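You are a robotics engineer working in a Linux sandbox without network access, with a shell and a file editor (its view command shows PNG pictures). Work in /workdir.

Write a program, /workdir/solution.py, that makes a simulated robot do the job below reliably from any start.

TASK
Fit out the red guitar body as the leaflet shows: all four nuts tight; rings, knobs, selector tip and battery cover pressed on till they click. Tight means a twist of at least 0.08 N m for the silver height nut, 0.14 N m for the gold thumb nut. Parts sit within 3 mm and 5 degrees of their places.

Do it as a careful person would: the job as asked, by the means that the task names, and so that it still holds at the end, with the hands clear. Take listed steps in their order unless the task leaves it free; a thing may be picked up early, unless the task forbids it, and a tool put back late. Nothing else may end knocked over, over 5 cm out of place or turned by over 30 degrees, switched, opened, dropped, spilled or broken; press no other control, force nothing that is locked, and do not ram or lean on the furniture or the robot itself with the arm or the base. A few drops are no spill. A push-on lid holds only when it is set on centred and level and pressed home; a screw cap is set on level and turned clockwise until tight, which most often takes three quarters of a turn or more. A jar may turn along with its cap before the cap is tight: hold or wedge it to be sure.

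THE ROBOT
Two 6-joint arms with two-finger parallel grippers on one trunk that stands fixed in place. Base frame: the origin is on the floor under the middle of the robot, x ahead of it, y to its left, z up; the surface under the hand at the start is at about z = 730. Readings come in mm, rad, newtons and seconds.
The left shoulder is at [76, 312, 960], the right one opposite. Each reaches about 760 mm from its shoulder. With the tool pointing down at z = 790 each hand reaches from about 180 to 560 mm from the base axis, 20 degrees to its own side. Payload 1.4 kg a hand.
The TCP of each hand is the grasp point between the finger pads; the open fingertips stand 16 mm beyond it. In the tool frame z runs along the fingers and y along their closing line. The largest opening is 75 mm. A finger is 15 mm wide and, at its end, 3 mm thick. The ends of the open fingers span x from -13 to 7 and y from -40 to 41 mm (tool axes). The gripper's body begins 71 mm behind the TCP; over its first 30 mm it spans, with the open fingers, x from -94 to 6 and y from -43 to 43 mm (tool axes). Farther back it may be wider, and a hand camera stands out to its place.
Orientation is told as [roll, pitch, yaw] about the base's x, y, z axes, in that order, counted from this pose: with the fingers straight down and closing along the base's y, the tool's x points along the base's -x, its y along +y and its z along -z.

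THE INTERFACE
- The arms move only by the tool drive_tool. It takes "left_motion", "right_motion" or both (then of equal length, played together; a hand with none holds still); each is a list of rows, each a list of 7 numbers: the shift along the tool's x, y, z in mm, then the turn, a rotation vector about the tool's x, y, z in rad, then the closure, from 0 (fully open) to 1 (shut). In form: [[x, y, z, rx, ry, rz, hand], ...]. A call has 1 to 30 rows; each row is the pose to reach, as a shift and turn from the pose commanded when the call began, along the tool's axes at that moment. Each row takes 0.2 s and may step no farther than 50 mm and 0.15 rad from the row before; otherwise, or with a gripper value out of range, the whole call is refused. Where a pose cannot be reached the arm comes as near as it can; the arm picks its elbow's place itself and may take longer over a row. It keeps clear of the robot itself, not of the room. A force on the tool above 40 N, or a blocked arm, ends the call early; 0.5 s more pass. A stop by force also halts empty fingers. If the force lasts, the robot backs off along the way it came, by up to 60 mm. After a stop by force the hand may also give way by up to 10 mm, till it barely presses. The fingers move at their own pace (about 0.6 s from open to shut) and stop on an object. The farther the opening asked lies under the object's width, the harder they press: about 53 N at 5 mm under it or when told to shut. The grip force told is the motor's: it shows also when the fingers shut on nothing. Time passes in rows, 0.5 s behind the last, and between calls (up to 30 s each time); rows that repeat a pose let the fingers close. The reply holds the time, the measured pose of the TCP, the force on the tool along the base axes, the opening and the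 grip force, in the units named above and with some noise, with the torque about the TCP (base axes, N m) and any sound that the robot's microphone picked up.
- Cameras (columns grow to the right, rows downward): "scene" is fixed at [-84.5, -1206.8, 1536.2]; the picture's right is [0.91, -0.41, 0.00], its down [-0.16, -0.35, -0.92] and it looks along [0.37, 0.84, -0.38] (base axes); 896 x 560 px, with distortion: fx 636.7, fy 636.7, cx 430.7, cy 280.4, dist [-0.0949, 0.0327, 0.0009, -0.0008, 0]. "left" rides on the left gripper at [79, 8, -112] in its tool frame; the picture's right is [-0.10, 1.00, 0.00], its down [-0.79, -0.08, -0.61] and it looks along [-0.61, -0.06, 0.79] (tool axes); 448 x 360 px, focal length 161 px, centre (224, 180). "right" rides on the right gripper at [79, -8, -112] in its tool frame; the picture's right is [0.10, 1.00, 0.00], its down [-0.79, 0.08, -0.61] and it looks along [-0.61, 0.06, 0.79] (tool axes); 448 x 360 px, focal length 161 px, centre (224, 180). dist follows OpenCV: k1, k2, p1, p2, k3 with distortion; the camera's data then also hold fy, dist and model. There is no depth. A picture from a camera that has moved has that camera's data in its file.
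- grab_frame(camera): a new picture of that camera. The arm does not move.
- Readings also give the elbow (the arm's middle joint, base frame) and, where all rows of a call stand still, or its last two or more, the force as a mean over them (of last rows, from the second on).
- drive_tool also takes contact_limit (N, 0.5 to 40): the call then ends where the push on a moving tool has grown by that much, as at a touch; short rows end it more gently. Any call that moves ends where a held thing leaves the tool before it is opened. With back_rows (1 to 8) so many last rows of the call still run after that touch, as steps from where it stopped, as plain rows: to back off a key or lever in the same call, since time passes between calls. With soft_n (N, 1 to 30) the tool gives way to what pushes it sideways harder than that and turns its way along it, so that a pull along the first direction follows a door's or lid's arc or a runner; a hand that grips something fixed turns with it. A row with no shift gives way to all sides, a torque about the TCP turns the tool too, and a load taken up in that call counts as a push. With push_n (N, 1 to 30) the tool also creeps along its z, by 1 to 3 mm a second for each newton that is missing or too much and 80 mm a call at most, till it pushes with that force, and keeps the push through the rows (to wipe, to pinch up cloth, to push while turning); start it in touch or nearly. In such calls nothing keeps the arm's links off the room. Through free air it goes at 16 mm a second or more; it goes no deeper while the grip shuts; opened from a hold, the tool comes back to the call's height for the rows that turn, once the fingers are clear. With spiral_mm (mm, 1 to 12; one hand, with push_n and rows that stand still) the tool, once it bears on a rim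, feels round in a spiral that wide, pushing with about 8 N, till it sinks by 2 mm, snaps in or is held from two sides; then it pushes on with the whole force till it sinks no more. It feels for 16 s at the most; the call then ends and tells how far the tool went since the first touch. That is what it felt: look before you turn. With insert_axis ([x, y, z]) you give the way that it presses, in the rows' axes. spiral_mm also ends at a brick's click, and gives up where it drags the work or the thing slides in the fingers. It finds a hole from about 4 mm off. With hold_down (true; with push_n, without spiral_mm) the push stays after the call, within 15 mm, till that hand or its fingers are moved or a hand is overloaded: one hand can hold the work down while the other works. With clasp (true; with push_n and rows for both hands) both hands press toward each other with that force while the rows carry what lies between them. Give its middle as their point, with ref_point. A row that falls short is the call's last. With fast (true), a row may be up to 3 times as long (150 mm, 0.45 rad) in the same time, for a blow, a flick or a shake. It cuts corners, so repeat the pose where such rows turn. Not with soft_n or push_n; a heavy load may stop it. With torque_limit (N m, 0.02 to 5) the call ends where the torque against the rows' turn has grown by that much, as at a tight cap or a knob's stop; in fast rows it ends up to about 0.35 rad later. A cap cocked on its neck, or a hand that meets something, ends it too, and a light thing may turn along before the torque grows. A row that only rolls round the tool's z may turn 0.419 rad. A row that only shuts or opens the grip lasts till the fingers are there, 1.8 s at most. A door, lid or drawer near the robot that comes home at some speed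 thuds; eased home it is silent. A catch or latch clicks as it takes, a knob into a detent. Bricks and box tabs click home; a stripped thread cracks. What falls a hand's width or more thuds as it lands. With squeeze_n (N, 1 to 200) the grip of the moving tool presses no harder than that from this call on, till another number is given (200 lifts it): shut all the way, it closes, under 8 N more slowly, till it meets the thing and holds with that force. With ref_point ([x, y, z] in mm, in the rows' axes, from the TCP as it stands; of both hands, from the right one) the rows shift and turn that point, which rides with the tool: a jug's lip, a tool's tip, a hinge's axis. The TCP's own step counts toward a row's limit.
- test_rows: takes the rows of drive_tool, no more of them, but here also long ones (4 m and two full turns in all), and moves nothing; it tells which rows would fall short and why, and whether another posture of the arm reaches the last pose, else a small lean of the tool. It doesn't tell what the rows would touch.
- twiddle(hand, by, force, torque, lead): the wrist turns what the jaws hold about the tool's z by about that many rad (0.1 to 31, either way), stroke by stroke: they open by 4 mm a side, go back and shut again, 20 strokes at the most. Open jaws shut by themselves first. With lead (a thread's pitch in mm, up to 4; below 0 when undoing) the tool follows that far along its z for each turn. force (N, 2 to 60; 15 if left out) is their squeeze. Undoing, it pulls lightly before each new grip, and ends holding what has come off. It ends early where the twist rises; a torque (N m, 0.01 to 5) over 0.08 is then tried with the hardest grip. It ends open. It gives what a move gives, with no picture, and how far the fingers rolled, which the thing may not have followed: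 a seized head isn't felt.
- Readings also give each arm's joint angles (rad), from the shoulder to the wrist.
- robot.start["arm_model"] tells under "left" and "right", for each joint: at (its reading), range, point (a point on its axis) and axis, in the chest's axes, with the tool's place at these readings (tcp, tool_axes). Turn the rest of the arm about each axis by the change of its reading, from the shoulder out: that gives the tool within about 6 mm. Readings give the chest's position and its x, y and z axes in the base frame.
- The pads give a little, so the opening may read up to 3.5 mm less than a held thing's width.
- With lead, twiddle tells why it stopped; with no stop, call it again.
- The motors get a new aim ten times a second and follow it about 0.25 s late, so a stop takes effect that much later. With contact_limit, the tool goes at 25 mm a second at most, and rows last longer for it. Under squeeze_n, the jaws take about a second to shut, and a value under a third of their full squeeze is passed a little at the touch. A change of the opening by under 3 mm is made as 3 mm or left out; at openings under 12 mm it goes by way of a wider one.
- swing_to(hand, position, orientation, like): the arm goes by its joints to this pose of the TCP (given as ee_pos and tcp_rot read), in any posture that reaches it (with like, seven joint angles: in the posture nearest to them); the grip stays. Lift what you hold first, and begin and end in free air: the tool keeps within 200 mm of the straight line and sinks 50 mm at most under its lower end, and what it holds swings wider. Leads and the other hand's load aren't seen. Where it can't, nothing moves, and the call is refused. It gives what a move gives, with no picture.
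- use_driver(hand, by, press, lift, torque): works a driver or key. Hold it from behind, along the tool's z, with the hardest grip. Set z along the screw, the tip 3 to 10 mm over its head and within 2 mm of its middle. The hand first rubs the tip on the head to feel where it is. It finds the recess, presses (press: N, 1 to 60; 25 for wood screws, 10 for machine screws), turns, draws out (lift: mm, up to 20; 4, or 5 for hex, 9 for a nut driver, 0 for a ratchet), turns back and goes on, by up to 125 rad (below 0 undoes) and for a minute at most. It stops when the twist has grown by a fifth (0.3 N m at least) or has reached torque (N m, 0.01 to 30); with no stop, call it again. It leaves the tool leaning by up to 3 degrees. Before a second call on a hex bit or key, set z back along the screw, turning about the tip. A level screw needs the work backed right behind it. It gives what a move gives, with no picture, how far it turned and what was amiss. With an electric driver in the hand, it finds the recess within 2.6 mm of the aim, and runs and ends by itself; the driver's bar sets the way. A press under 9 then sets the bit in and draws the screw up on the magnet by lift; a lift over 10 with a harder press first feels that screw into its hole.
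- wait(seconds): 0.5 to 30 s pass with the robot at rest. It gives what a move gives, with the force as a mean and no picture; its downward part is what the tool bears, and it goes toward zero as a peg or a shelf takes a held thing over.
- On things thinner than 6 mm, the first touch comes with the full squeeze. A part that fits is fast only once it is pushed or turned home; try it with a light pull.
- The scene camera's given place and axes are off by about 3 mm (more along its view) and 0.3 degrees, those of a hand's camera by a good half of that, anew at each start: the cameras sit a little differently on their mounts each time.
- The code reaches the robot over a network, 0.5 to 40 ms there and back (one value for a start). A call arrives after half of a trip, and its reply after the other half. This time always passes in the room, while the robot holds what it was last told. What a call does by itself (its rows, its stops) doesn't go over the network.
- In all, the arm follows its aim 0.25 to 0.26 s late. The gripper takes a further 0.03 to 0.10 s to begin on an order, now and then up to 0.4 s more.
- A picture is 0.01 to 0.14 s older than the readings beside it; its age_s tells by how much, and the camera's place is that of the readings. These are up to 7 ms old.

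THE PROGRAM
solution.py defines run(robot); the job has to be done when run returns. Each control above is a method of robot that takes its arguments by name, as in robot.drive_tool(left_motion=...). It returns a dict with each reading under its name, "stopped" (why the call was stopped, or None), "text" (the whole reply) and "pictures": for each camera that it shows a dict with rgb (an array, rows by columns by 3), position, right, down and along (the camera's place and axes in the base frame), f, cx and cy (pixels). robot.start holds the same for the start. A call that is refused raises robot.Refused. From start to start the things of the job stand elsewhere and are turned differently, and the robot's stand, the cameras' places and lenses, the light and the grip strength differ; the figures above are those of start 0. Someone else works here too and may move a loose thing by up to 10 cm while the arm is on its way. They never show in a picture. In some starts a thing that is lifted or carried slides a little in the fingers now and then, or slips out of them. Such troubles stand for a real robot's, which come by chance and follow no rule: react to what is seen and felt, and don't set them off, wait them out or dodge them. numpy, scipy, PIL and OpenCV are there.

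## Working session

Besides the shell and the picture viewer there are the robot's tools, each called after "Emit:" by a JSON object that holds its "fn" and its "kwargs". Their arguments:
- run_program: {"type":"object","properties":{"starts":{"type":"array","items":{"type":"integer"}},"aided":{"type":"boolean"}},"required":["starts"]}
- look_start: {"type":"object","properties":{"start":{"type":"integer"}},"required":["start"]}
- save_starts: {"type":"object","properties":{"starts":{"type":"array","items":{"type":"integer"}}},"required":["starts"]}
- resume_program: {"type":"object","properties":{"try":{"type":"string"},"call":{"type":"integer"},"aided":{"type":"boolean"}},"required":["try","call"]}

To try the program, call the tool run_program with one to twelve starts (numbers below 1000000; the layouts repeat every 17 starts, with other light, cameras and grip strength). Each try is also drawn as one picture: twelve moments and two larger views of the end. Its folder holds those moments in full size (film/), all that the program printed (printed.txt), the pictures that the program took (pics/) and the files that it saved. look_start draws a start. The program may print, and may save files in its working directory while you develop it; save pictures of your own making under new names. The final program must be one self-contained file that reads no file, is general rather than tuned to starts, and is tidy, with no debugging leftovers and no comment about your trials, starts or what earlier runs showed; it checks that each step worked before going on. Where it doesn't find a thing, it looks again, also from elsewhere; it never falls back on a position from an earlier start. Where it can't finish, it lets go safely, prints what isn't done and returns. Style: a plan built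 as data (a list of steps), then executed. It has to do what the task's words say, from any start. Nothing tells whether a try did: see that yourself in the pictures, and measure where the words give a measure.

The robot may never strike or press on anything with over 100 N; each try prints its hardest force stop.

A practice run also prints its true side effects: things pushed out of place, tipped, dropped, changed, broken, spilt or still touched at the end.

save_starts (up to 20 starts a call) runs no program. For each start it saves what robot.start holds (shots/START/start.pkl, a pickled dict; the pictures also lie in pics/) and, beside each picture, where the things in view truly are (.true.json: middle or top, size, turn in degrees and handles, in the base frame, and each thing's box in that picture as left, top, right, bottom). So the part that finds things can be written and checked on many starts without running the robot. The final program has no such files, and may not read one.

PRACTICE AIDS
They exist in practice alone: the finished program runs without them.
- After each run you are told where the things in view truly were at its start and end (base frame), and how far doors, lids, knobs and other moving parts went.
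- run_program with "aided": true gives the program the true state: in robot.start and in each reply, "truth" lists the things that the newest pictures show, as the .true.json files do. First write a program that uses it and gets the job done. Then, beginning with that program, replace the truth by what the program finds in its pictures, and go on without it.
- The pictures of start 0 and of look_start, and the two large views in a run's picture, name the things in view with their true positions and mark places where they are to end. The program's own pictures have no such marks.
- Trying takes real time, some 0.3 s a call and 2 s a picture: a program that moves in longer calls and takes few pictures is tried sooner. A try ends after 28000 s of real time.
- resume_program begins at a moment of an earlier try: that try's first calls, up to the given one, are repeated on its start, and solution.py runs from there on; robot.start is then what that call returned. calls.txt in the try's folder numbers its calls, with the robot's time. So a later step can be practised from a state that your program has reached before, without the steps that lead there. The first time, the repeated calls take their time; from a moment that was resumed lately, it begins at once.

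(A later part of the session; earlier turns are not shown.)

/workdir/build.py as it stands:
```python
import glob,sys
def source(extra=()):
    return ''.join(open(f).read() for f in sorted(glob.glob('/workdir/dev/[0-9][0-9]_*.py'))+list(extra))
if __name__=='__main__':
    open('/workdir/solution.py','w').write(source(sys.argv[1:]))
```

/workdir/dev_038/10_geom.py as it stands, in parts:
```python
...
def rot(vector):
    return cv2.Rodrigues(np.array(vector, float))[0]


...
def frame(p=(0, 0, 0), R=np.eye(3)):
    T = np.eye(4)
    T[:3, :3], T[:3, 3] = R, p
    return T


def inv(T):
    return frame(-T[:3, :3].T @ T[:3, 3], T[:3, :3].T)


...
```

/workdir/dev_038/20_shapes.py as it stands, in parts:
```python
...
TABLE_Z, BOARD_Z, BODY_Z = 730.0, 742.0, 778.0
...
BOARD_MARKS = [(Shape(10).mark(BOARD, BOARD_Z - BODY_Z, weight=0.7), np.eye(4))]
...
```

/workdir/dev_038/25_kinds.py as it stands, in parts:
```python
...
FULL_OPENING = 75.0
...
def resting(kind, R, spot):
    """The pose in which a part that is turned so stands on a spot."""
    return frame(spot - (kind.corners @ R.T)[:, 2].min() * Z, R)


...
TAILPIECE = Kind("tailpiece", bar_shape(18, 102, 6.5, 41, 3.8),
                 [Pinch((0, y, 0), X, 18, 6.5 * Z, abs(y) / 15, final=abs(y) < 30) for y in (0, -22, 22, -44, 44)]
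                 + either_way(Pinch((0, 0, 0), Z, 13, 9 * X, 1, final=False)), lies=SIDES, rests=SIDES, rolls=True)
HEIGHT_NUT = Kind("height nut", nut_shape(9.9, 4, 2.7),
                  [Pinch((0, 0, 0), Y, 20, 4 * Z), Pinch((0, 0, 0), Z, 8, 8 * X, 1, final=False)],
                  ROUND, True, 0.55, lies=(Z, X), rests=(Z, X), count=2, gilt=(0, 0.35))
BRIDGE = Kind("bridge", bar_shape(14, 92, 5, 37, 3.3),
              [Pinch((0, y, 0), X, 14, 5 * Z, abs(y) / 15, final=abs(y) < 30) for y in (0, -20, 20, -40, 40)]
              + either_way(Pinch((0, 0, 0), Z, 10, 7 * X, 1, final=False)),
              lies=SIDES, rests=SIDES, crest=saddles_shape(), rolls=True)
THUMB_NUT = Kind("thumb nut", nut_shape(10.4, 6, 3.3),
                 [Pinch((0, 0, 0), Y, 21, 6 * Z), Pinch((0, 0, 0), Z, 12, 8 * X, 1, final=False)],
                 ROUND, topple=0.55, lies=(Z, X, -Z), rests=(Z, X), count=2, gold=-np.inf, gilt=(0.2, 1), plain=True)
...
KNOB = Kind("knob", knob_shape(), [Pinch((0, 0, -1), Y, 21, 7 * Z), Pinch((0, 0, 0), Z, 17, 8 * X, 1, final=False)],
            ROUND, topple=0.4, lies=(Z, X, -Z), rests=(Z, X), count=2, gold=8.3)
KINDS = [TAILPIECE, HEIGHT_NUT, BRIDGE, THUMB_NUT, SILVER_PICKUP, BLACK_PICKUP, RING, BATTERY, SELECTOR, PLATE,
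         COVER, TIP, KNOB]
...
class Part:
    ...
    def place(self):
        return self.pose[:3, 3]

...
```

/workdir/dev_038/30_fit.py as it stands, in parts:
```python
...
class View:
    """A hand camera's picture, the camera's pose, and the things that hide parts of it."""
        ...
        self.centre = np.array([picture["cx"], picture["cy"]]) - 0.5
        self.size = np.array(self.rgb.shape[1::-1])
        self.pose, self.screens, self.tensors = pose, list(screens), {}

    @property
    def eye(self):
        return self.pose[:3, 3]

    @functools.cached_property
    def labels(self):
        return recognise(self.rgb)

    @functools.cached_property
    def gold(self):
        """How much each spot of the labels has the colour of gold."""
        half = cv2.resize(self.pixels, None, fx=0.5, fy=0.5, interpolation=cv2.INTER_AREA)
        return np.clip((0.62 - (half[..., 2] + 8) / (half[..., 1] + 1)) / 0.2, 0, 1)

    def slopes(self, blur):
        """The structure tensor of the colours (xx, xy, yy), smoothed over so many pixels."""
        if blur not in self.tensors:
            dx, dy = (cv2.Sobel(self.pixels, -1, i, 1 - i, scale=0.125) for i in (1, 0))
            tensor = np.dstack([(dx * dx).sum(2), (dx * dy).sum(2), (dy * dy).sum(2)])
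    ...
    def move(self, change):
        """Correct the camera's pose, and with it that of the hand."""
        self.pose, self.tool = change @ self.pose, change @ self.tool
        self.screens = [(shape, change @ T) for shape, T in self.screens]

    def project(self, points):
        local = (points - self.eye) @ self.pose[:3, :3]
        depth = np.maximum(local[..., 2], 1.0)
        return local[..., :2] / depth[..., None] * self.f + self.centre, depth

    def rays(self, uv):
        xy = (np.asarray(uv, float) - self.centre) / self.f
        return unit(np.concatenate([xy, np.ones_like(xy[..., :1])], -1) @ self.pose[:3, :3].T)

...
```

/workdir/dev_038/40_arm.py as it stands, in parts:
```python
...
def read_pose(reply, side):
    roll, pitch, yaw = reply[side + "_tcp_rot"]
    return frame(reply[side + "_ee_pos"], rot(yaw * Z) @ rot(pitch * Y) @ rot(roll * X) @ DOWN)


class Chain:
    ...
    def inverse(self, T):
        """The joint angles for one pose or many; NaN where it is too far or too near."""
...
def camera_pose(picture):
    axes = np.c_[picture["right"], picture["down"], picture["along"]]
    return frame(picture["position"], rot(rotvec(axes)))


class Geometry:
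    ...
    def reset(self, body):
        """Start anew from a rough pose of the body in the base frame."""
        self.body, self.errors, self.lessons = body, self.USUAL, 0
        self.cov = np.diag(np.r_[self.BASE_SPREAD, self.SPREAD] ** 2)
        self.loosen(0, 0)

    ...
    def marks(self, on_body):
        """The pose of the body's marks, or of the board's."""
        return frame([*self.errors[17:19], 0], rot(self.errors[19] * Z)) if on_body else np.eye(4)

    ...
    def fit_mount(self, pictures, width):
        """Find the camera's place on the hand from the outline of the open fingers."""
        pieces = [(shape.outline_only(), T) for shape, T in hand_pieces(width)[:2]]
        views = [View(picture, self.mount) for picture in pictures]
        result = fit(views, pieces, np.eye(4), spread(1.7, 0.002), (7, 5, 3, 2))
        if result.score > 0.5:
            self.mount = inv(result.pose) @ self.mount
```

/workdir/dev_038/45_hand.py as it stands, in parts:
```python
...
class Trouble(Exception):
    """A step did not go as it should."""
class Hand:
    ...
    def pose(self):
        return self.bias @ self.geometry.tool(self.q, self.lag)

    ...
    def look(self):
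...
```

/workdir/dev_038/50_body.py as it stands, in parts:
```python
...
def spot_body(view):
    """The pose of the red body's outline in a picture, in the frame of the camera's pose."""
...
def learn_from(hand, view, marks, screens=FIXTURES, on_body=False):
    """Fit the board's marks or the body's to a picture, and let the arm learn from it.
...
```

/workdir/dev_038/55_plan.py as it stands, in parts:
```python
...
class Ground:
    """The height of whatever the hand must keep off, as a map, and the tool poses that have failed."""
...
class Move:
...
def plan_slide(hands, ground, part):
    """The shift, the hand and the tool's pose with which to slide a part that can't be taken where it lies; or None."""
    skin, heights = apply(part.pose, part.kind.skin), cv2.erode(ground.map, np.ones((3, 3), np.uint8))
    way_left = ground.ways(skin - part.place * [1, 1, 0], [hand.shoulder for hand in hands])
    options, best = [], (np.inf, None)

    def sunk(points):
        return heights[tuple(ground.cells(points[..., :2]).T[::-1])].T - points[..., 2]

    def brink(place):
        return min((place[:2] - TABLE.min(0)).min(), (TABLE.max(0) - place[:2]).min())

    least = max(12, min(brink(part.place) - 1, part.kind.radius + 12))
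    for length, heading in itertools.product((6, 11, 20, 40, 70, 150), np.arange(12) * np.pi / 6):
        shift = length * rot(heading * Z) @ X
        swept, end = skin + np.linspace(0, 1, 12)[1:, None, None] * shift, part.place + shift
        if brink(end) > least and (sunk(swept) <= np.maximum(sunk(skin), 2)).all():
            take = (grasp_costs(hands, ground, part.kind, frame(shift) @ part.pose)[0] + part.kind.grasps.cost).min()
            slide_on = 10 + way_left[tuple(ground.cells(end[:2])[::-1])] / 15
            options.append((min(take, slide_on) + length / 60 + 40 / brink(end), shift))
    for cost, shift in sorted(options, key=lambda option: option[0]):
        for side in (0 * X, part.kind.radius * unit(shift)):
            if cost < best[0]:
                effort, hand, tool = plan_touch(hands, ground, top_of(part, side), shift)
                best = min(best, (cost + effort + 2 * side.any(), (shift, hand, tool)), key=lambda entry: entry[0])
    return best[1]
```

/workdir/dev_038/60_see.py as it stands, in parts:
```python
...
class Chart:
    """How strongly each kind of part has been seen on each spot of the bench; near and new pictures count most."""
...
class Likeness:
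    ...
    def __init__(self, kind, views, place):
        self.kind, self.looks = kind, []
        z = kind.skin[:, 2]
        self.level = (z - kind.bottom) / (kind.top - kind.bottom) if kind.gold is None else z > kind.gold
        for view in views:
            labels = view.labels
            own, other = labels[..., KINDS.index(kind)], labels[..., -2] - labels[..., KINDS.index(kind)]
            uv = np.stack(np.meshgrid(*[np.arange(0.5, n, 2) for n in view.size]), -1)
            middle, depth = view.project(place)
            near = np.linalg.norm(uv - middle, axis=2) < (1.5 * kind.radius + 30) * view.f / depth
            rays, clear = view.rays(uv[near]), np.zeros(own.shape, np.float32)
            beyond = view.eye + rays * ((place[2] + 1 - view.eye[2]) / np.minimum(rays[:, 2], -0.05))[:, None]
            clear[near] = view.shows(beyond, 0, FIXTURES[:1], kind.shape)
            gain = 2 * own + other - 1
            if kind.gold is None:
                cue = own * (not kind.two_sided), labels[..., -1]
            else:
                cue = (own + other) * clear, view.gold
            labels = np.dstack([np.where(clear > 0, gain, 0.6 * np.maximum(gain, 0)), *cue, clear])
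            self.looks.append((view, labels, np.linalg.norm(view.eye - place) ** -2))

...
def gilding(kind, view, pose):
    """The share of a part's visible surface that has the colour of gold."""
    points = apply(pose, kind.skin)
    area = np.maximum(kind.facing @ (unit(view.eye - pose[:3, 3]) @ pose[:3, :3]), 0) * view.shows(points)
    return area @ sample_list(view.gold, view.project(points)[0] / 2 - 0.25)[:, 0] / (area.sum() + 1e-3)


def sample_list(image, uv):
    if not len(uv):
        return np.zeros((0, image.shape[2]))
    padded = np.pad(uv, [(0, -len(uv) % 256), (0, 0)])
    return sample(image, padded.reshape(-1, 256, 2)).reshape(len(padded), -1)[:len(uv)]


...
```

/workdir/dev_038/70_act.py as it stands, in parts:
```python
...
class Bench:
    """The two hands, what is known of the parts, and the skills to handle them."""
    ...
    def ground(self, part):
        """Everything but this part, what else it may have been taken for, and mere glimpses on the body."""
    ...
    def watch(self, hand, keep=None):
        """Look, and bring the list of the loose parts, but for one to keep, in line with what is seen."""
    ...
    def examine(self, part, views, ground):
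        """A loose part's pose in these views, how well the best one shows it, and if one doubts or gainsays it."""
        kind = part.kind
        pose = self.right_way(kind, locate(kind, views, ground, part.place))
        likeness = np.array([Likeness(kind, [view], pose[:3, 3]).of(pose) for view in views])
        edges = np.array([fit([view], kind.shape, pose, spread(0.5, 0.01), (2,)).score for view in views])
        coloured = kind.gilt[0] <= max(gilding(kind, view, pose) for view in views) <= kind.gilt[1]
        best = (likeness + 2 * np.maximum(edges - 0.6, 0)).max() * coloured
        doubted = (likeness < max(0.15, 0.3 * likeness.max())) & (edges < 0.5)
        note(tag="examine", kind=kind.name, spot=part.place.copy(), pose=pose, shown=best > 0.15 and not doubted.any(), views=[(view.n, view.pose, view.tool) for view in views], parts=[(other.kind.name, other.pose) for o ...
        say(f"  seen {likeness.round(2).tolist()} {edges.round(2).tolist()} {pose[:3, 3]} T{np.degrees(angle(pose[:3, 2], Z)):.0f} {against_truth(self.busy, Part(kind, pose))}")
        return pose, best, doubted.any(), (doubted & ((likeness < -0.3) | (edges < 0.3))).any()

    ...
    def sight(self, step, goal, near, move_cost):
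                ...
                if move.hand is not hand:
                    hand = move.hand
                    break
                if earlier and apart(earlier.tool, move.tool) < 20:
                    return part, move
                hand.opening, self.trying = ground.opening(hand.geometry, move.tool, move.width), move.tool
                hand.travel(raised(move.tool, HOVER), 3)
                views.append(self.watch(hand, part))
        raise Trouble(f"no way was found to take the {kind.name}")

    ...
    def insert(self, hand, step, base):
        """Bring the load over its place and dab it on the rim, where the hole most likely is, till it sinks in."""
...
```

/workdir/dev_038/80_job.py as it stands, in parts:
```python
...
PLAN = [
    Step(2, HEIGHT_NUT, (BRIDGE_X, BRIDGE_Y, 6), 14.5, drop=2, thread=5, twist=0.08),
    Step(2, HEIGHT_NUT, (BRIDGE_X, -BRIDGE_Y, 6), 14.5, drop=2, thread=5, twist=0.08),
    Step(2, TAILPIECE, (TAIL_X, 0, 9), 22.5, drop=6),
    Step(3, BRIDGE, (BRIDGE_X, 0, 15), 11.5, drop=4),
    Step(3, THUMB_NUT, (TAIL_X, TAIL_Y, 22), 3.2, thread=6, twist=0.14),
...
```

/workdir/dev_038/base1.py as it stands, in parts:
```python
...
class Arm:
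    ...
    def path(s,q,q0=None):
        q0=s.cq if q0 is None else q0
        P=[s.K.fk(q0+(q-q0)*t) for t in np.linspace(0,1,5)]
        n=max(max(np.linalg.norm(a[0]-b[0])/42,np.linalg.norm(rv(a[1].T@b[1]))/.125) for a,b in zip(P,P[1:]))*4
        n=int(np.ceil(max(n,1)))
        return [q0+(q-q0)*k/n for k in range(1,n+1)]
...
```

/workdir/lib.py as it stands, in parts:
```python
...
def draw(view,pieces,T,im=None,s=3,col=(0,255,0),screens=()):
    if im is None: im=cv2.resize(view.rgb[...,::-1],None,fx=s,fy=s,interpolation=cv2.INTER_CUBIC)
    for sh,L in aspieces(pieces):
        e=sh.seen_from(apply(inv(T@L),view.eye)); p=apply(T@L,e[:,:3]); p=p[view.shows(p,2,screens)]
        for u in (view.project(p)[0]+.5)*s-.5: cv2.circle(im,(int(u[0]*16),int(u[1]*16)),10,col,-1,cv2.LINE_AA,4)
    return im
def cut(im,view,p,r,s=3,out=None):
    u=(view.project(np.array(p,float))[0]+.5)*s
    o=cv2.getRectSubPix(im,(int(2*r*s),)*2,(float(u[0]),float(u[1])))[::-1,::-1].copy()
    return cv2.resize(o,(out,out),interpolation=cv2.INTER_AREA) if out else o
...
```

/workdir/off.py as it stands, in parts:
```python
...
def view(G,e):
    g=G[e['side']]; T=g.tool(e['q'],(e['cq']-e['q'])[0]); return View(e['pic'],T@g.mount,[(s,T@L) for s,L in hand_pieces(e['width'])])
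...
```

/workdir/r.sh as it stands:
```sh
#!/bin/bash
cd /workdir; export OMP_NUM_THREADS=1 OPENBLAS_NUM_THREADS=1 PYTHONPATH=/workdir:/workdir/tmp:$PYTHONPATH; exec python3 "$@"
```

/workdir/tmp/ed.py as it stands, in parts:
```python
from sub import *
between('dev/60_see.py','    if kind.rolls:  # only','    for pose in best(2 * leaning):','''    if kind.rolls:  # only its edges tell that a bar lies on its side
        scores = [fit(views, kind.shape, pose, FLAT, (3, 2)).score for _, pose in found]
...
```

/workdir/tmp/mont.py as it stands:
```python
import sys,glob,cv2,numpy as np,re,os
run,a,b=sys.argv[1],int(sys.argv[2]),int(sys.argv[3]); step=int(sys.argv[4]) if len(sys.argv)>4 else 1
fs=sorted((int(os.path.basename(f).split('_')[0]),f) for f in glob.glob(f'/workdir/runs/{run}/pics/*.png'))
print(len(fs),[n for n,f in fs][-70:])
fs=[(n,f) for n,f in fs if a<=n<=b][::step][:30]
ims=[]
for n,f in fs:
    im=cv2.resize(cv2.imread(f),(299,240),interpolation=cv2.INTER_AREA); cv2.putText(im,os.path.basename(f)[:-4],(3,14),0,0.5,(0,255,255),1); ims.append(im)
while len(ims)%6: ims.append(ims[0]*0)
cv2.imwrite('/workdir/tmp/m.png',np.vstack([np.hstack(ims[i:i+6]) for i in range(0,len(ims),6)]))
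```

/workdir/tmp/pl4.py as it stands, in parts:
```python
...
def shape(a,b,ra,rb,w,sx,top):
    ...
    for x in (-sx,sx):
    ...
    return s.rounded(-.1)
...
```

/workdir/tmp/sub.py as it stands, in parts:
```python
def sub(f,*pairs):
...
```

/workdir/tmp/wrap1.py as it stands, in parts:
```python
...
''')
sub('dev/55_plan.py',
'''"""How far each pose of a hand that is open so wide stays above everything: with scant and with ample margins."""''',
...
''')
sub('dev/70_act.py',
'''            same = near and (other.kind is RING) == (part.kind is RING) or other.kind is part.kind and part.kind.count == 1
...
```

View /workdir/tmp/m.png

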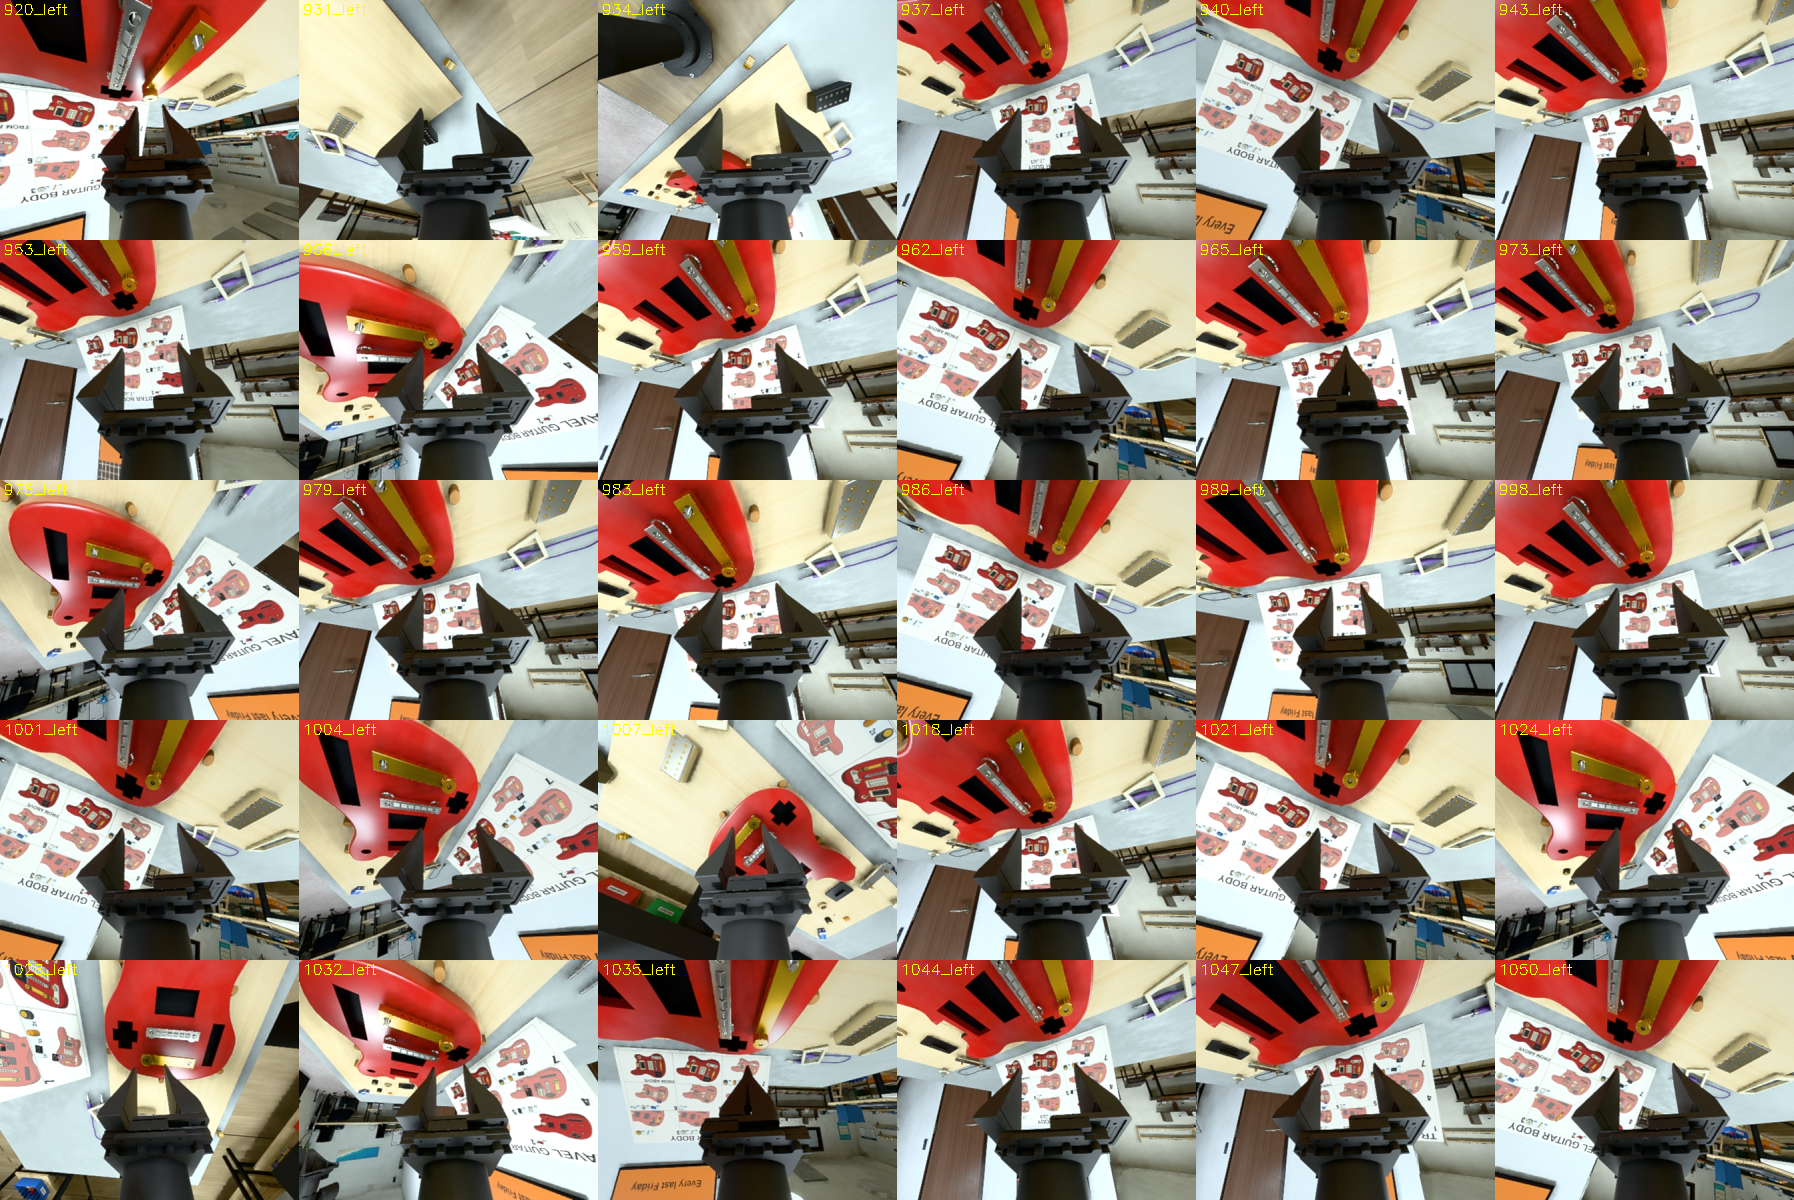

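```bash
cd /workdir; ls runs/039_start1004/pics | grep png | sort -n | awk -F_ '$1>560{printf "%s ",$1}'; echo; python3 tmp/mont.py 039_start1004 880 1075 >/dev/null
cat > tmp/replay.py <<'EOF'
from lib import *
import json,os,lib
def load(run,start):
    S=pickle.load(open(f'/workdir/shots/{start}/start.pkl','rb'))
    class R:
        start=S; truth=None; pic=None
        class Refused(Exception): pass
        def grab_frame(s,camera): return {'pictures':{camera:s.pic}}
    r=R(); b=Bench(r)
    pics={}
    for f in glob.glob(f'/workdir/runs/{run}/pics/*.png'):
        n,side=os.path.basename(f)[:-4].split('_')
        if side!='scene' and int(n): pics[int(n)]=(side,f)
    nominal={h.side:inv(read_pose(S,h.side))@camera_pose(S['pictures'][h.side]) for h in b.hands}
    def at(n):
        side,f=pics[n]; p=json.load(open(f[:-4]+'.json')); p['rgb']=cv2.imread(f)[...,::-1].copy(); r.pic=p
        h=b.hands[side=='right']; h.q=h.aim=h.chain.inverse(camera_pose(p)@inv(nominal[side])); return h
    for h in b.hands:
        h.geometry.fit_mount([S['pictures'][h.side]],FULL_OPENING)
        ns=sorted(n for n in pics if pics[n][0]==h.side)
        h.geometry.reset(frame([0,0,BODY_Z])); at(ns[0]); v=h.look(); v.move(h.geometry.body); h.geometry.reset(spot_body(v))
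        at(ns[1]); learn_from(h,h.look(),BOARD_MARKS+b.marks())
        h.ground,b.chart=b.bare,b.chart or Chart(b.bare,h.geometry.body)
        for n in ns[2:14]: at(n); b.watch(h)
    return b,at,sorted(pics)
EOF
cat > tmp/u1.py <<'EOF'
import sys; sys.path.insert(0,'/workdir/tmp')
from replay import *
b,at,ns=load('039_start1008',1008)
print([(p.kind.name,p.place.round()) for p in b.parts if p.kind is THUMB_NUT])
lib.say=print; lib.against_truth=lambda *a:''; lib.note=lambda **k:None; View.n=0
part=[p for p in b.parts if p.kind is THUMB_NUT and p.place[0]<-300][0]
for n in (931,934):
    h=at(n); b.busy=h; v=b.watch(h)
    print(n,part in b.parts,[(p.place.round()) for p in b.parts if p.kind is THUMB_NUT])
    for k in range(3):
        pose,*rest=b.examine(part,[v],b.ground(part)); print(rest,gilding(THUMB_NUT,v,pose))
    im=draw(v,THUMB_NUT.shape,pose,s=6); lab=cv2.resize((v.labels[...,[KINDS.index(THUMB_NUT),KINDS.index(KNOB),-2]]*255).clip(0,255).astype(np.uint8),im.shape[1::-1])
    g=cv2.resize((np.dstack([v.gold]*3)*255).clip(0,255).astype(np.uint8),im.shape[1::-1])
    cv2.imwrite(f'/workdir/tmp/n{n}.png',np.hstack([cut(i,v,pose[:3,3],25,6) for i in (im,lab,g)]))
cv2.imwrite('/workdir/tmp/n.png',np.vstack([cv2.imread(f'/workdir/tmp/n{n}.png') for n in (931,934)]))
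EOF
time ./r.sh tmp/u1.py 2>&1 | tail -30; grep -n -A12 "def gold" dev/*.py
```

```text
566 573 582 587 597 600 603 608 611 617 624 627 630 646 649 652 660 663 666 675 678 680 685 692 700 706 717 720 744 766 790 814 837 860 891 904 915 918 923 931 934 937 940 943 946 949 952 958 961 964 967 970 973 976 979 982 985 988 992 995 998 1001 1009 1013 1016 1019 1022 1030 1033 1036 1050 1053 1056 1061 1070 1074 1077 1080 1084 1093 1097 1100 1103 1108 1117 1121 1126 1129 1132 1135 1144 1147 1150 1153 1157 1166 1170 1173 1176 1179 1183 1194 1199 1202 1206 1209 1211 1215 1218 1226 1229 1232 1235 1238 1249 1252 1255 1259 1268 1272 1276 1279 1282 1285 1294 1297 1300 1304 1312 1316 1321 1324 1327 1330 1333 1343 1346 1349 1352 1359 1361 1364 1367 1370 1373 1383 1387 1390 1393 1396 1405 1408 1411 1414 1417 1420 1423 1426 1433 1435 1440 
[('thumb nut', array([-218., -208.,  -42.])), ('thumb nut', array([-358., -204.,  -42.]))]
931 False [array([-218., -208.,  -42.]), array([-194., -180.,  -30.])]
  seen [-1.03] [0.12] [-317.45 -234.53  -37.24] T86 
[np.float64(-0.0), np.True_, np.True_] 1.4543861077426751e-05
  seen [-1.0] [0.16] [-315.77 -230.01  -37.39] T84 
[np.float64(-0.0), np.True_, np.True_] 0.0
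  seen [-0.95] [0.18] [-314.6  -230.3   -37.78] T86 
[np.float64(-0.0), np.True_, np.True_] 2.65150394408107e-05
934 False [array([-194., -180.,  -30.]), array([-226., -181.,  -30.])]
  seen [-0.09] [0.48] [-341.6 -222.9  -37.6] T90 
[np.float64(-0.0), np.True_, np.False_] 0.1403242364965881
  seen [-0.09] [0.5] [-341.66 -222.9   -37.6 ] T90 
[np.float64(-0.0), np.False_, np.False_] 0.1438180997857086
  seen [-0.09] [0.46] [-341.66 -222.81  -37.6 ] T90 
[np.float64(-0.0), np.True_, np.False_] 0.14200728298487675
dev/30_fit.py:25:    def gold(self):
dev/30_fit.py-26-        """How much each spot of the labels has the colour of gold."""
dev/30_fit.py-27-        half = cv2.resize(self.pixels, None, fx=0.5, fy=0.5, interpolation=cv2.INTER_AREA)
dev/30_fit.py-28-        return np.clip((0.62 - (half[..., 2] + 8) / (half[..., 1] + 1)) / 0.2, 0, 1)
dev/30_fit.py-29-
dev/30_fit.py-30-    def slopes(self, blur):
dev/30_fit.py-31-        """The structure tensor of the colours (xx, xy, yy), smoothed over so many pixels."""
dev/30_fit.py-32-        if blur not in self.tensors:
dev/30_fit.py-33-            dx, dy = (cv2.Sobel(self.pixels, -1, i, 1 - i, scale=0.125) for i in (1, 0))
dev/30_fit.py-34-            tensor = np.dstack([(dx * dx).sum(2), (dx * dy).sum(2), (dy * dy).sum(2)])
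dev/30_fit.py-35-            size = np.sqrt(tensor[..., :1] + tensor[..., 2:])
dev/30_fit.py-36-            ridge = (size / (cv2.dilate(size, np.ones((3, 3), np.uint8))[..., None] + 1e-3)) ** 2
dev/30_fit.py-37-            self.tensors[blur] = cv2.GaussianBlur(tensor * (ridge / (size + 12)) ** 2, (0, 0), blur)
real	0m26.978s
user	0m26.600s
sys	0m0.345s
```

View /workdir/tmp/m.png

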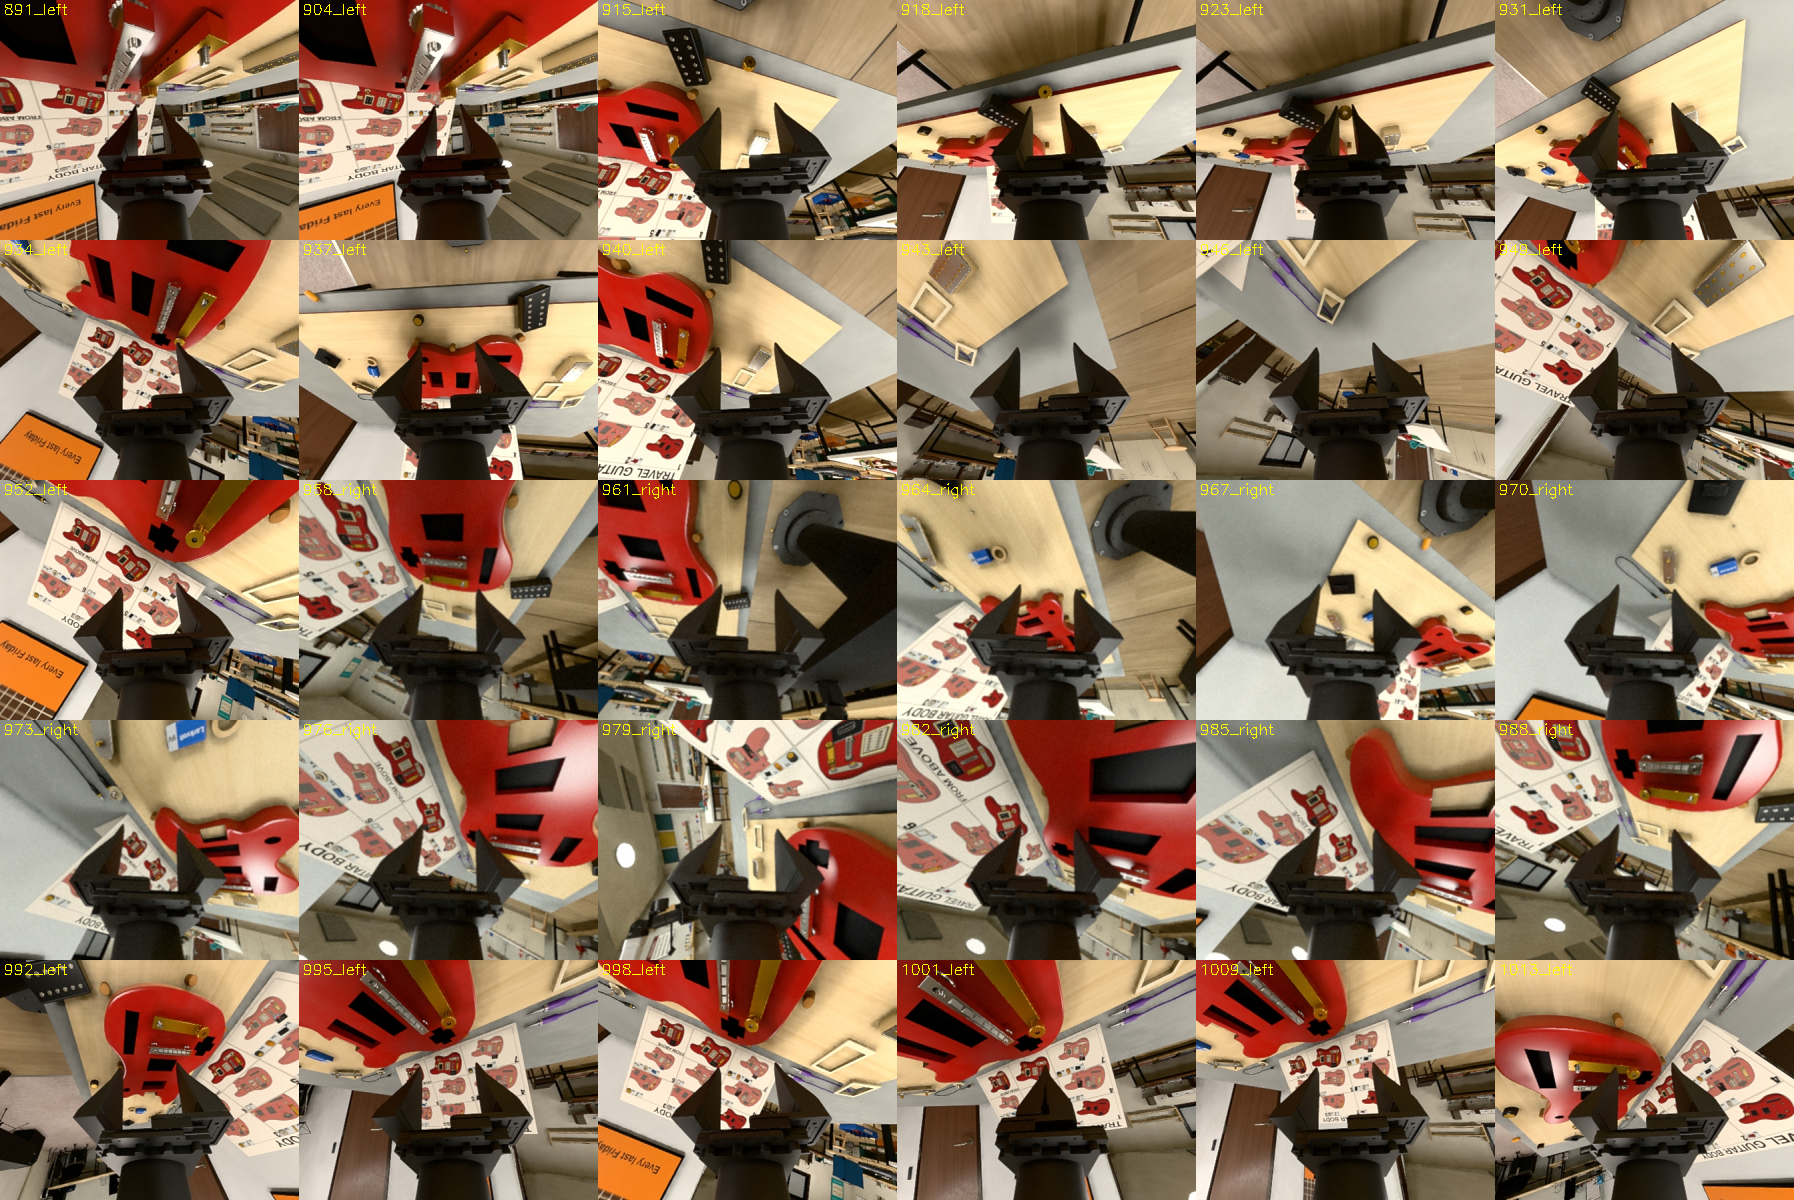

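View /workdir/tmp/n.png

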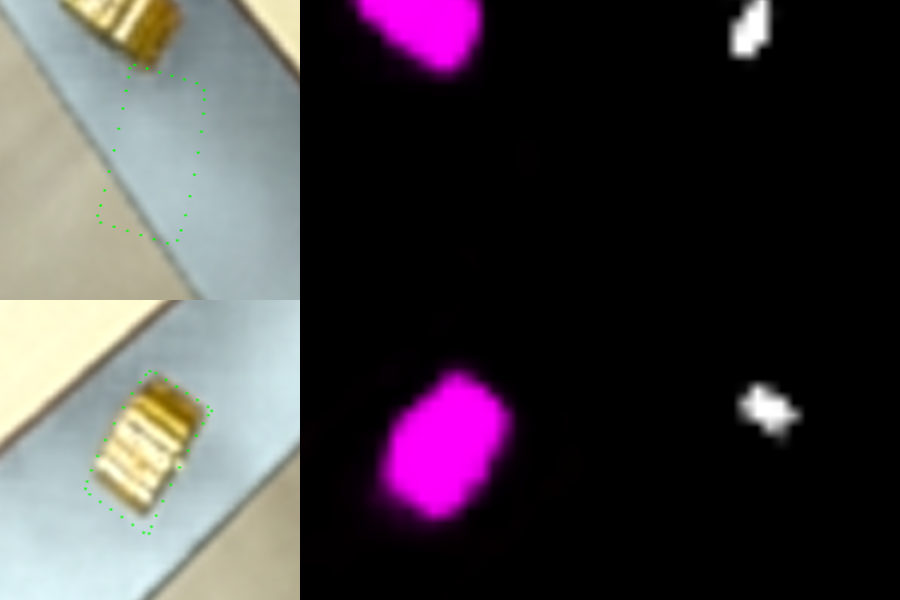

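```bash
cd /workdir; for f in runs/03[4-7]_*/say.txt; do awk -v r=${f:5:12} '/^[a-z].* t [0-9]+ call/{k=$1" "$2} /seen/{T=$NF} /tilt .* final/{tl=$3} / width /{w=$2} /left the tool|slipped out/&&/TROUBLE/{print r,k,"trueT",T,"tilt",tl,"w",w, "prev:", substr(p,1,40)} !/heard|stopped in/{p=$0}' $f; done | sed 's/  */ /g' | cut -c1-130; cat tmp/sub.py; cat tmp/smoke.py | head -30; sed -n 1,24p dev/30_fit.py
```

```text
034_start170 black pickup trueT 0 tilt 38 w 37.0 prev: fitting at tilt 37 lift 0.0
034_start173 battery t trueT 0 tilt 30 w 46.8 prev: width 46.8 of 48.0
034_start175 thumb nut trueT 90 tilt 29 w 19.4 prev: load 0.67 found 37/36 value 0.47 gai
034_start175 ring t trueT 1 tilt 53 w 50.8 prev: load 0.78 found 95/58 value -0.30 ga
034_start185 ring t trueT 0 tilt 30 w 50.7 prev: fitting at tilt 30 lift 0.0
034_start186 bridge t trueT 0 tilt 23 w 12.8 prev: fitting at tilt 24 lift 0.0
035_start196 silver pickup trueT 0 tilt 8 w 37.4 prev: width 37.4 of 38.0
035_start198 black pickup trueT 0 tilt 38 w 37.5 prev: width 37.5 of 38.0
035_start202 battery t trueT 0 tilt 7 w 24.8 prev: width 24.8 of 26.0
036_start205 silver pickup trueT 0 tilt 38 w 37.0 prev: width 37.0 of 38.0
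036_start207 tailpiece t trueT 0 tilt 15 w 17.3 prev: width 17.3 of 18.0
036_start207 battery t trueT 0 tilt 30 w 25.1 prev: width 25.1 of 26.0
036_start213 control plate trueT 13 tilt 40 w 29.2 prev: load 0.69 found 56/54 value 0.17 gai
037_start211 control plate trueT 0 tilt 7 w 29.4 prev: fitting at tilt 8 lift 4.1
037_start223 battery t trueT 26 tilt 23 w 25.2 prev: width 25.2 of 26.0
037_start223 control plate trueT 11 tilt 45 w 29.3 prev: load 0.67 found 44/33 value 0.27 gai
037_start229 bridge t trueT 0 tilt 30 w 13.0 prev: width 13.0 of 14.0
037_start229 control plate trueT 0 tilt 45 w 4.8 prev: width 4.8 of 5.4
def sub(f,*pairs):
    f='/workdir/'+f; s=open(f).read()
    for a,b in zip(pairs[::2],pairs[1::2]):
        assert s.count(a)==1,(f,a,s.count(a)); s=s.replace(a,b)
    open(f,'w').write(s)
def between(f,a,b,new):
    f='/workdir/'+f; s=open(f).read(); assert s.count(a)==1,(f,a,s.count(a)); i=s.index(a); j=s.index(b,i) if b else len(s)
    open(f,'w').write(s[:i]+new+s[j:])
"runs the fitting code against a perfect arm"
from rl import *
import lib
d=readlog('/workdir/runs/029_start119'); G=geos(d)
class R:
    start=d['start']; truth=None
    class Refused(Exception): pass
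    def __init__(s): s.T={k:read_pose(s.start,k) for k in G}; s.w={k:75. for k in G}; s.rows=s.calls=0; s.tq=0; s.heard=None; s.part=20
    def rep(s):
        r={'stopped':None,'text':'','heard':s.heard}; s.heard=None; s.calls+=1
        for k,T in s.T.items(): r.update({k+'_ee_pos':T[:3,3].tolist(),k+'_tcp_rot':Rotation.from_matrix(T[:3,:3]@DOWN).as_euler('xyz').tolist(),k+'_width':s.w[k],k+'_joint angles':[0]*7,k+'_ft_force':[0,0,0],k+'_wrist_torque':[0,0,s.tq() if s.tq else 0.]})
        return r
    def drive_tool(s,**kw):
        k='left' if 'left_motion' in kw else 'right'; rows=np.array(kw[k+'_motion']); P=[np.eye(4)]+[frame(r[:3],rot(r[3:6])) for r in rows]
        m=np.array([twist_to(a,b) for a,b in zip(P,P[1:])]); assert np.linalg.norm(m[:,:3],axis=1).max()<50 and np.linalg.norm(m[:,3:],axis=1).max()<.15
        s.T[k]=s.T[k]@P[-1]; s.rows+=len(rows); s.w[k]=max(s.part-1.3,75*(1-rows[-1,6])); return s.rep()
    def swing_to(s,**kw): return s.rep()
lib.last_stop=lib.truth_only=lib.against_truth=lambda *a:''
r=R(); b=Bench(r)
for h in b.hands: h.geometry.body=G[h.side].body; h.geometry.errors=np.r_[G[h.side].errors,0,0,0]; h.ground=b.bare; h.travel(PARKED,0)
b.look=b.look_at_body=lambda h:None; b.refit_load=lambda *a:0.; b.refit_base=lambda h,v,p:p.pose; b.inspect=lambda p,home:home
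press=Hand.press
def press2(h,*a): r.heard='snap'; press(h,*a)
Hand.press=press2
def fetch(step,goal):
    part=Part(step.kind,resting(step.kind,np.eye(3),np.array([-200.,-130,-36]))); b.parts.append(part)
    m=plan_move(b.hands,b.ground(part),part,step,goal,None,1e3); b.use(m.hand); m.hand.travel(raised(m.tool,40)); r.part=m.width
    b.chart=Chart(b.bare,m.hand.geometry.body); b.pick(part,m); return m.hand
b.fetch=fetch
PLAN[4].entry=PLAN[5].entry=7; b.reject=lambda *a:print('reject')

# ---------------------------------------------------------------- fitting shapes to pictures


class View:
    """A hand camera's picture, the camera's pose, and the things that hide parts of it."""

    def __init__(self, picture, pose, screens=()):
        self.rgb = np.ascontiguousarray(picture["rgb"])
        self.pixels = self.rgb.astype(np.float32)
        self.f = picture["f"]
        self.centre = np.array([picture["cx"], picture["cy"]]) - 0.5
        self.size = np.array(self.rgb.shape[1::-1])
        self.pose, self.screens, self.tensors = pose, list(screens), {}

    @property
    def eye(self):
        return self.pose[:3, 3]

    def labels(self):
        return recognise(self.rgb)
```

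```bash
cd /workdir; cp -r dev dev_039; cat > tmp/p1.py <<'EOF'
import sys; sys.path.insert(0,'/workdir/tmp')
from sub import *
sub('dev/30_fit.py','''    def slopes(self, blur):''','''    @functools.cached_property
    def glare(self):
        """How much each spot of the labels is too bright to show a colour."""
        half = cv2.resize(self.pixels[..., :1], None, fx=0.5, fy=0.5, interpolation=cv2.INTER_AREA)
        return np.clip((half / half.max() - 0.8) / 0.1, 0, 1) * (1 - self.gold)

    def slopes(self, blur):''')
sub('dev/60_see.py','cue = (own + other) * clear, view.gold','cue = (own + other) * clear * (1 - 0.7 * view.glare), view.gold',
'''    """The share of a part's visible surface that has the colour of gold."""''','''    """The share of a part's visible surface that has the colour of gold: of all of it, and of what does not glare."""''',
'''    return area @ sample_list(view.gold, view.project(points)[0] / 2 - 0.25)[:, 0] / (area.sum() + 1e-3)''',
'''    colours = sample_list(np.dstack([view.gold, view.glare]), view.project(points)[0] / 2 - 0.25)
    gold, glare = area @ colours / (area.sum() + 1e-3)
    return gold, gold / max(1 - glare, 0.25)''')
sub('dev/70_act.py','''        coloured = kind.gilt[0] <= max(gilding(kind, view, pose) for view in views) <= kind.gilt[1]
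        best = (likeness + 2 * np.maximum(edges - 0.6, 0)).max() * coloured
''','''        least, most = np.max([gilding(kind, view, pose) for view in views], 0)
        fitted = any(other.fitted and other.kind is kind and np.linalg.norm(other.place - pose[:3, 3]) < 1.5 * kind.girth
                     for other in self.parts)
        possible = most >= kind.gilt[0] and least <= kind.gilt[1] and not fitted
        best = (likeness + 2 * np.maximum(edges - 0.6, 0)).max() * possible
''','''        raise Trouble(f"no way was found to take the {kind.name}")''','''        self.doubts += 2 * [(kind, near)]
        raise Trouble(f"no way was found to take the {kind.name}")''')
sub('dev/55_plan.py','min(brink(part.place) - 1, part.kind.radius + 12)','min(brink(part.place) - 21, part.kind.radius + 12)')
EOF
python3 tmp/p1.py; cat tmp/ex2.py; nproc
cat > tmp/u2.py <<'EOF'
import sys; sys.path.insert(0,'/workdir/tmp')
from replay import *
b,at,ns=load('039_start1008',1008)
lib.say=print; lib.against_truth=lambda *a:''; lib.note=lambda **k:None; View.n=0
part=Part(TAILPIECE,resting(TAILPIECE,rot(np.pi/2*Z),np.array([-251.,-195,-48])))
print('slide',[(lambda s:s and s[0].round())(plan_slide(b.hands,Ground([]),part))])
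b.parts=[p for p in b.parts if p.kind not in(THUMB_NUT,TAILPIECE,BRIDGE,HEIGHT_NUT)]
for n in ns:
    if n>920 or n<100 or n%3: continue
    h=at(n)
    if h.side=='left': b.look(h)
for n in (931,934):
    h=at(n); b.busy=h; v=b.look(h)
    L=v.labels[...,KINDS.index(THUMB_NUT)]; j,i=np.unravel_index(cv2.GaussianBlur(L,(0,0),3).argmax(),L.shape); ray=v.rays(np.array([[2.*i,2.*j]]))[0]; spot=v.eye+ray*(-38-v.eye[2])/ray[2]; spot[2]=-48
    part=Part(THUMB_NUT,resting(THUMB_NUT,np.eye(3),spot))
    for k in range(2):
        pose,*rest=b.examine(part,[v],b.ground(part)); print(rest,gilding(THUMB_NUT,v,pose))
for st in PLAN[:5]: b.parts.append(Part(st.kind,frame(st.seat),fitted=True))
for n in (937,940,947,959,962):
    if n not in ns: continue
    h=at(n); v=b.look(h); part=Part(THUMB_NUT,frame(np.array(PLAN[4].seat)+[0,8,-10])); pose,*rest=b.examine(part,[v],b.ground(part)); print(n,rest,PLAN[4].seat)
EOF
time ./r.sh tmp/u2.py 2>&1 | tail -30
```

```text
"ex2.py RUN : gather the examine cases of a run -> data/ex2_RUN.pkl ; cases() yields them"
from rl import *
import collections,os
NAMES = {'black guitar pickup': 'black pickup', 'silver guitar pickup': 'silver pickup', 'silver guitar bridge': 'bridge', 'gold tailpiece': 'tailpiece', 'silver control plate': 'control plate', 'pickup selector': 'selector', 'blue preamp battery': 'battery', 'cream pickup ring': 'ring', 'silver height nut': 'height nut', 'gold thumb nut': 'thumb nut', 'black control knob': 'knob', 'orange selector tip': 'selector tip', 'black battery cover': 'battery cover'}
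KN={k.name:k for k in KINDS}
def gather(run):
    out=[];P={}
    for path in sorted(glob.glob(f'/workdir/runs/{run}_start*')):
        d=readlog(path); name=path.split('/')[-1]; b=d['geo']['left']['body']
        B=frame([1.35,.9,0])@inv(frame([467+50*round((b[0,3]-467)/50),42+50*round((b[1,3]-42)/50),778],rot(-np.pi/2*Z)))
        pics={};width={}
        for e in d['log']:
            for s in ('left','right'):
                if 'reply' in e and s+'_width' in e['reply']: width[s]=e['reply'][s+'_width']
            if e['call']=='grab_frame': pics[e['n']]=(e,width[e['args']['camera']])
            if e.get('tag')=='examine':
                ts=[(apply(B,t['centre']),t) for t in pics[e['views'][-1][0]][0]['reply'].get('truth') or [] if NAMES.get(t['name'])==e['kind']]
                p,t=min(ts,key=lambda a:np.linalg.norm(a[0]-e['spot'])) if ts else (None,None)
                for n,_,_ in e['views']: P[name,n]=(next(iter(pics[n][0]['reply']['pictures'].values())),pics[n][1])
                out.append(dict(run=name,kind=e['kind'],spot=e['spot'],pose=e['pose'],shown=e['shown'],views=e['views'],parts=e['parts'],true=p,t=t))
    pickle.dump((out,P),open(f'/workdir/data/ex2_{run}.pkl','wb')); print(run,len(out))
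def cases(run,kinds=None):
    out,P=pickle.load(open(f'/workdir/data/ex2_{run}.pkl','rb')); cache={}
    for c in out:
        if kinds and c['kind'] not in kinds: continue
        vs=[]
        for n,pose,tool in c['views']:
            key=(c['run'],n)
            if key not in cache:
                if len(cache)>12: cache.pop(next(iter(cache)))
                p=dict(P[key][0]); p['rgb']=cv2.imdecode(p['rgb'],1)
                v=View(p,pose,[(s,tool@l) for s,l in hand_pieces(P[key][1])]); v.tool=tool; v.n=n; cache[key]=v
            vs.append(cache[key])
        c=dict(c); c['vs']=vs; c['K']=KN[c['kind']]; c['others']=[Part(KN[n],p,fitted=True) for n,p in c['parts']]
        yield c
def err(c,pose):
    T=np.degrees(angle(pose[:3,2],Z)); t=c['t'].get('tilt') or 0
    return np.linalg.norm(pose[:3,3]-c['true']),min(abs(T-t),abs(180-T-t) if 'nut' in c['kind'] or c['K'] is BATTERY else 999),T,t
def bad(c,e): return e[0]>3.3 or e[1]*c['K'].radius/57>3
if __name__=='__main__':
    for run in sys.argv[1:]:
        gather(run); n=collections.Counter(); nb=collections.Counter()
        for c in cases(run):
            if c['true'] is None: print(c['run'],c['kind'],'no truth',c['shown']); continue
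            e=err(c,c['pose']); n[c['kind']]+=1
            if bad(c,e) or not c['shown']: nb[c['kind']]+=1; print(c['run'][4:],[v.n for v in c['vs']],c['kind'],c['true'].round(0),'T',e[3],'err %.1f T%.0f'%(e[0],e[2]),'' if c['shown'] else 'not shown')
        print({k:(n[k],nb[k]) for k in n})
2
slide [array([ -0., -11.,   0.])]
    wider 0.48 0.49 [ 2.07 -8.29  0.01]
    wider 0.45 0.73 [ 7.45  3.98 -2.39]
    wider 0.15 0.85 [-0.91 -9.23 -1.66]
    wider 0.19 0.53 [-4.72  9.02 -1.33]
    wider 0.42 0.59 [ 2.32 -3.81 -1.25]
    wider 0.44 0.54 [ 2.68 -3.47 -0.94]
    wider 0.45 0.59 [ 3.14 -3.26 -1.29]
  seen [0.2] [0.8] [-350.2  -213.83  -37.79] T83 
[np.float64(0.5939888758267324), np.False_, np.False_] (np.float64(0.1517100605798084), np.float64(0.20010596642615727))
  seen [0.23] [0.8] [-350.4  -213.81  -38.16] T83 
[np.float64(0.6247052756572591), np.False_, np.False_] (np.float64(0.18933179645573445), np.float64(0.24800347406213974))
  seen [0.28] [0.85] [-359.72 -213.44  -37.6 ] T90 
[np.float64(0.779562404616509), np.False_, np.False_] (np.float64(0.15951508220830113), np.float64(0.23813185695456465))
  seen [0.31] [0.87] [-359.57 -212.67  -38.33] T84 
[np.float64(0.8479574426227718), np.False_, np.False_] (np.float64(0.16291522618158732), np.float64(0.24651390504999013))
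  seen [0.8] [0.63] [-126.89   38.89   34.  ] T0 
937 [np.float64(0.0), np.False_, np.False_] (-126.5, 41.0, 22)
  seen [0.77] [0.56] [-123.75   38.02   34.  ] T0 
940 [np.float64(0.0), np.False_, np.False_] (-126.5, 41.0, 22)
  seen [0.76] [0.6] [-126.74   37.07   34.  ] T0 
959 [np.float64(0.0), np.False_, np.False_] (-126.5, 41.0, 22)
  seen [0.68] [0.55] [-123.78   37.51   34.  ] T0 
962 [np.float64(0.0), np.False_, np.False_] (-126.5, 41.0, 22)
real	0m44.140s
user	0m42.746s
sys	0m0.428s
```

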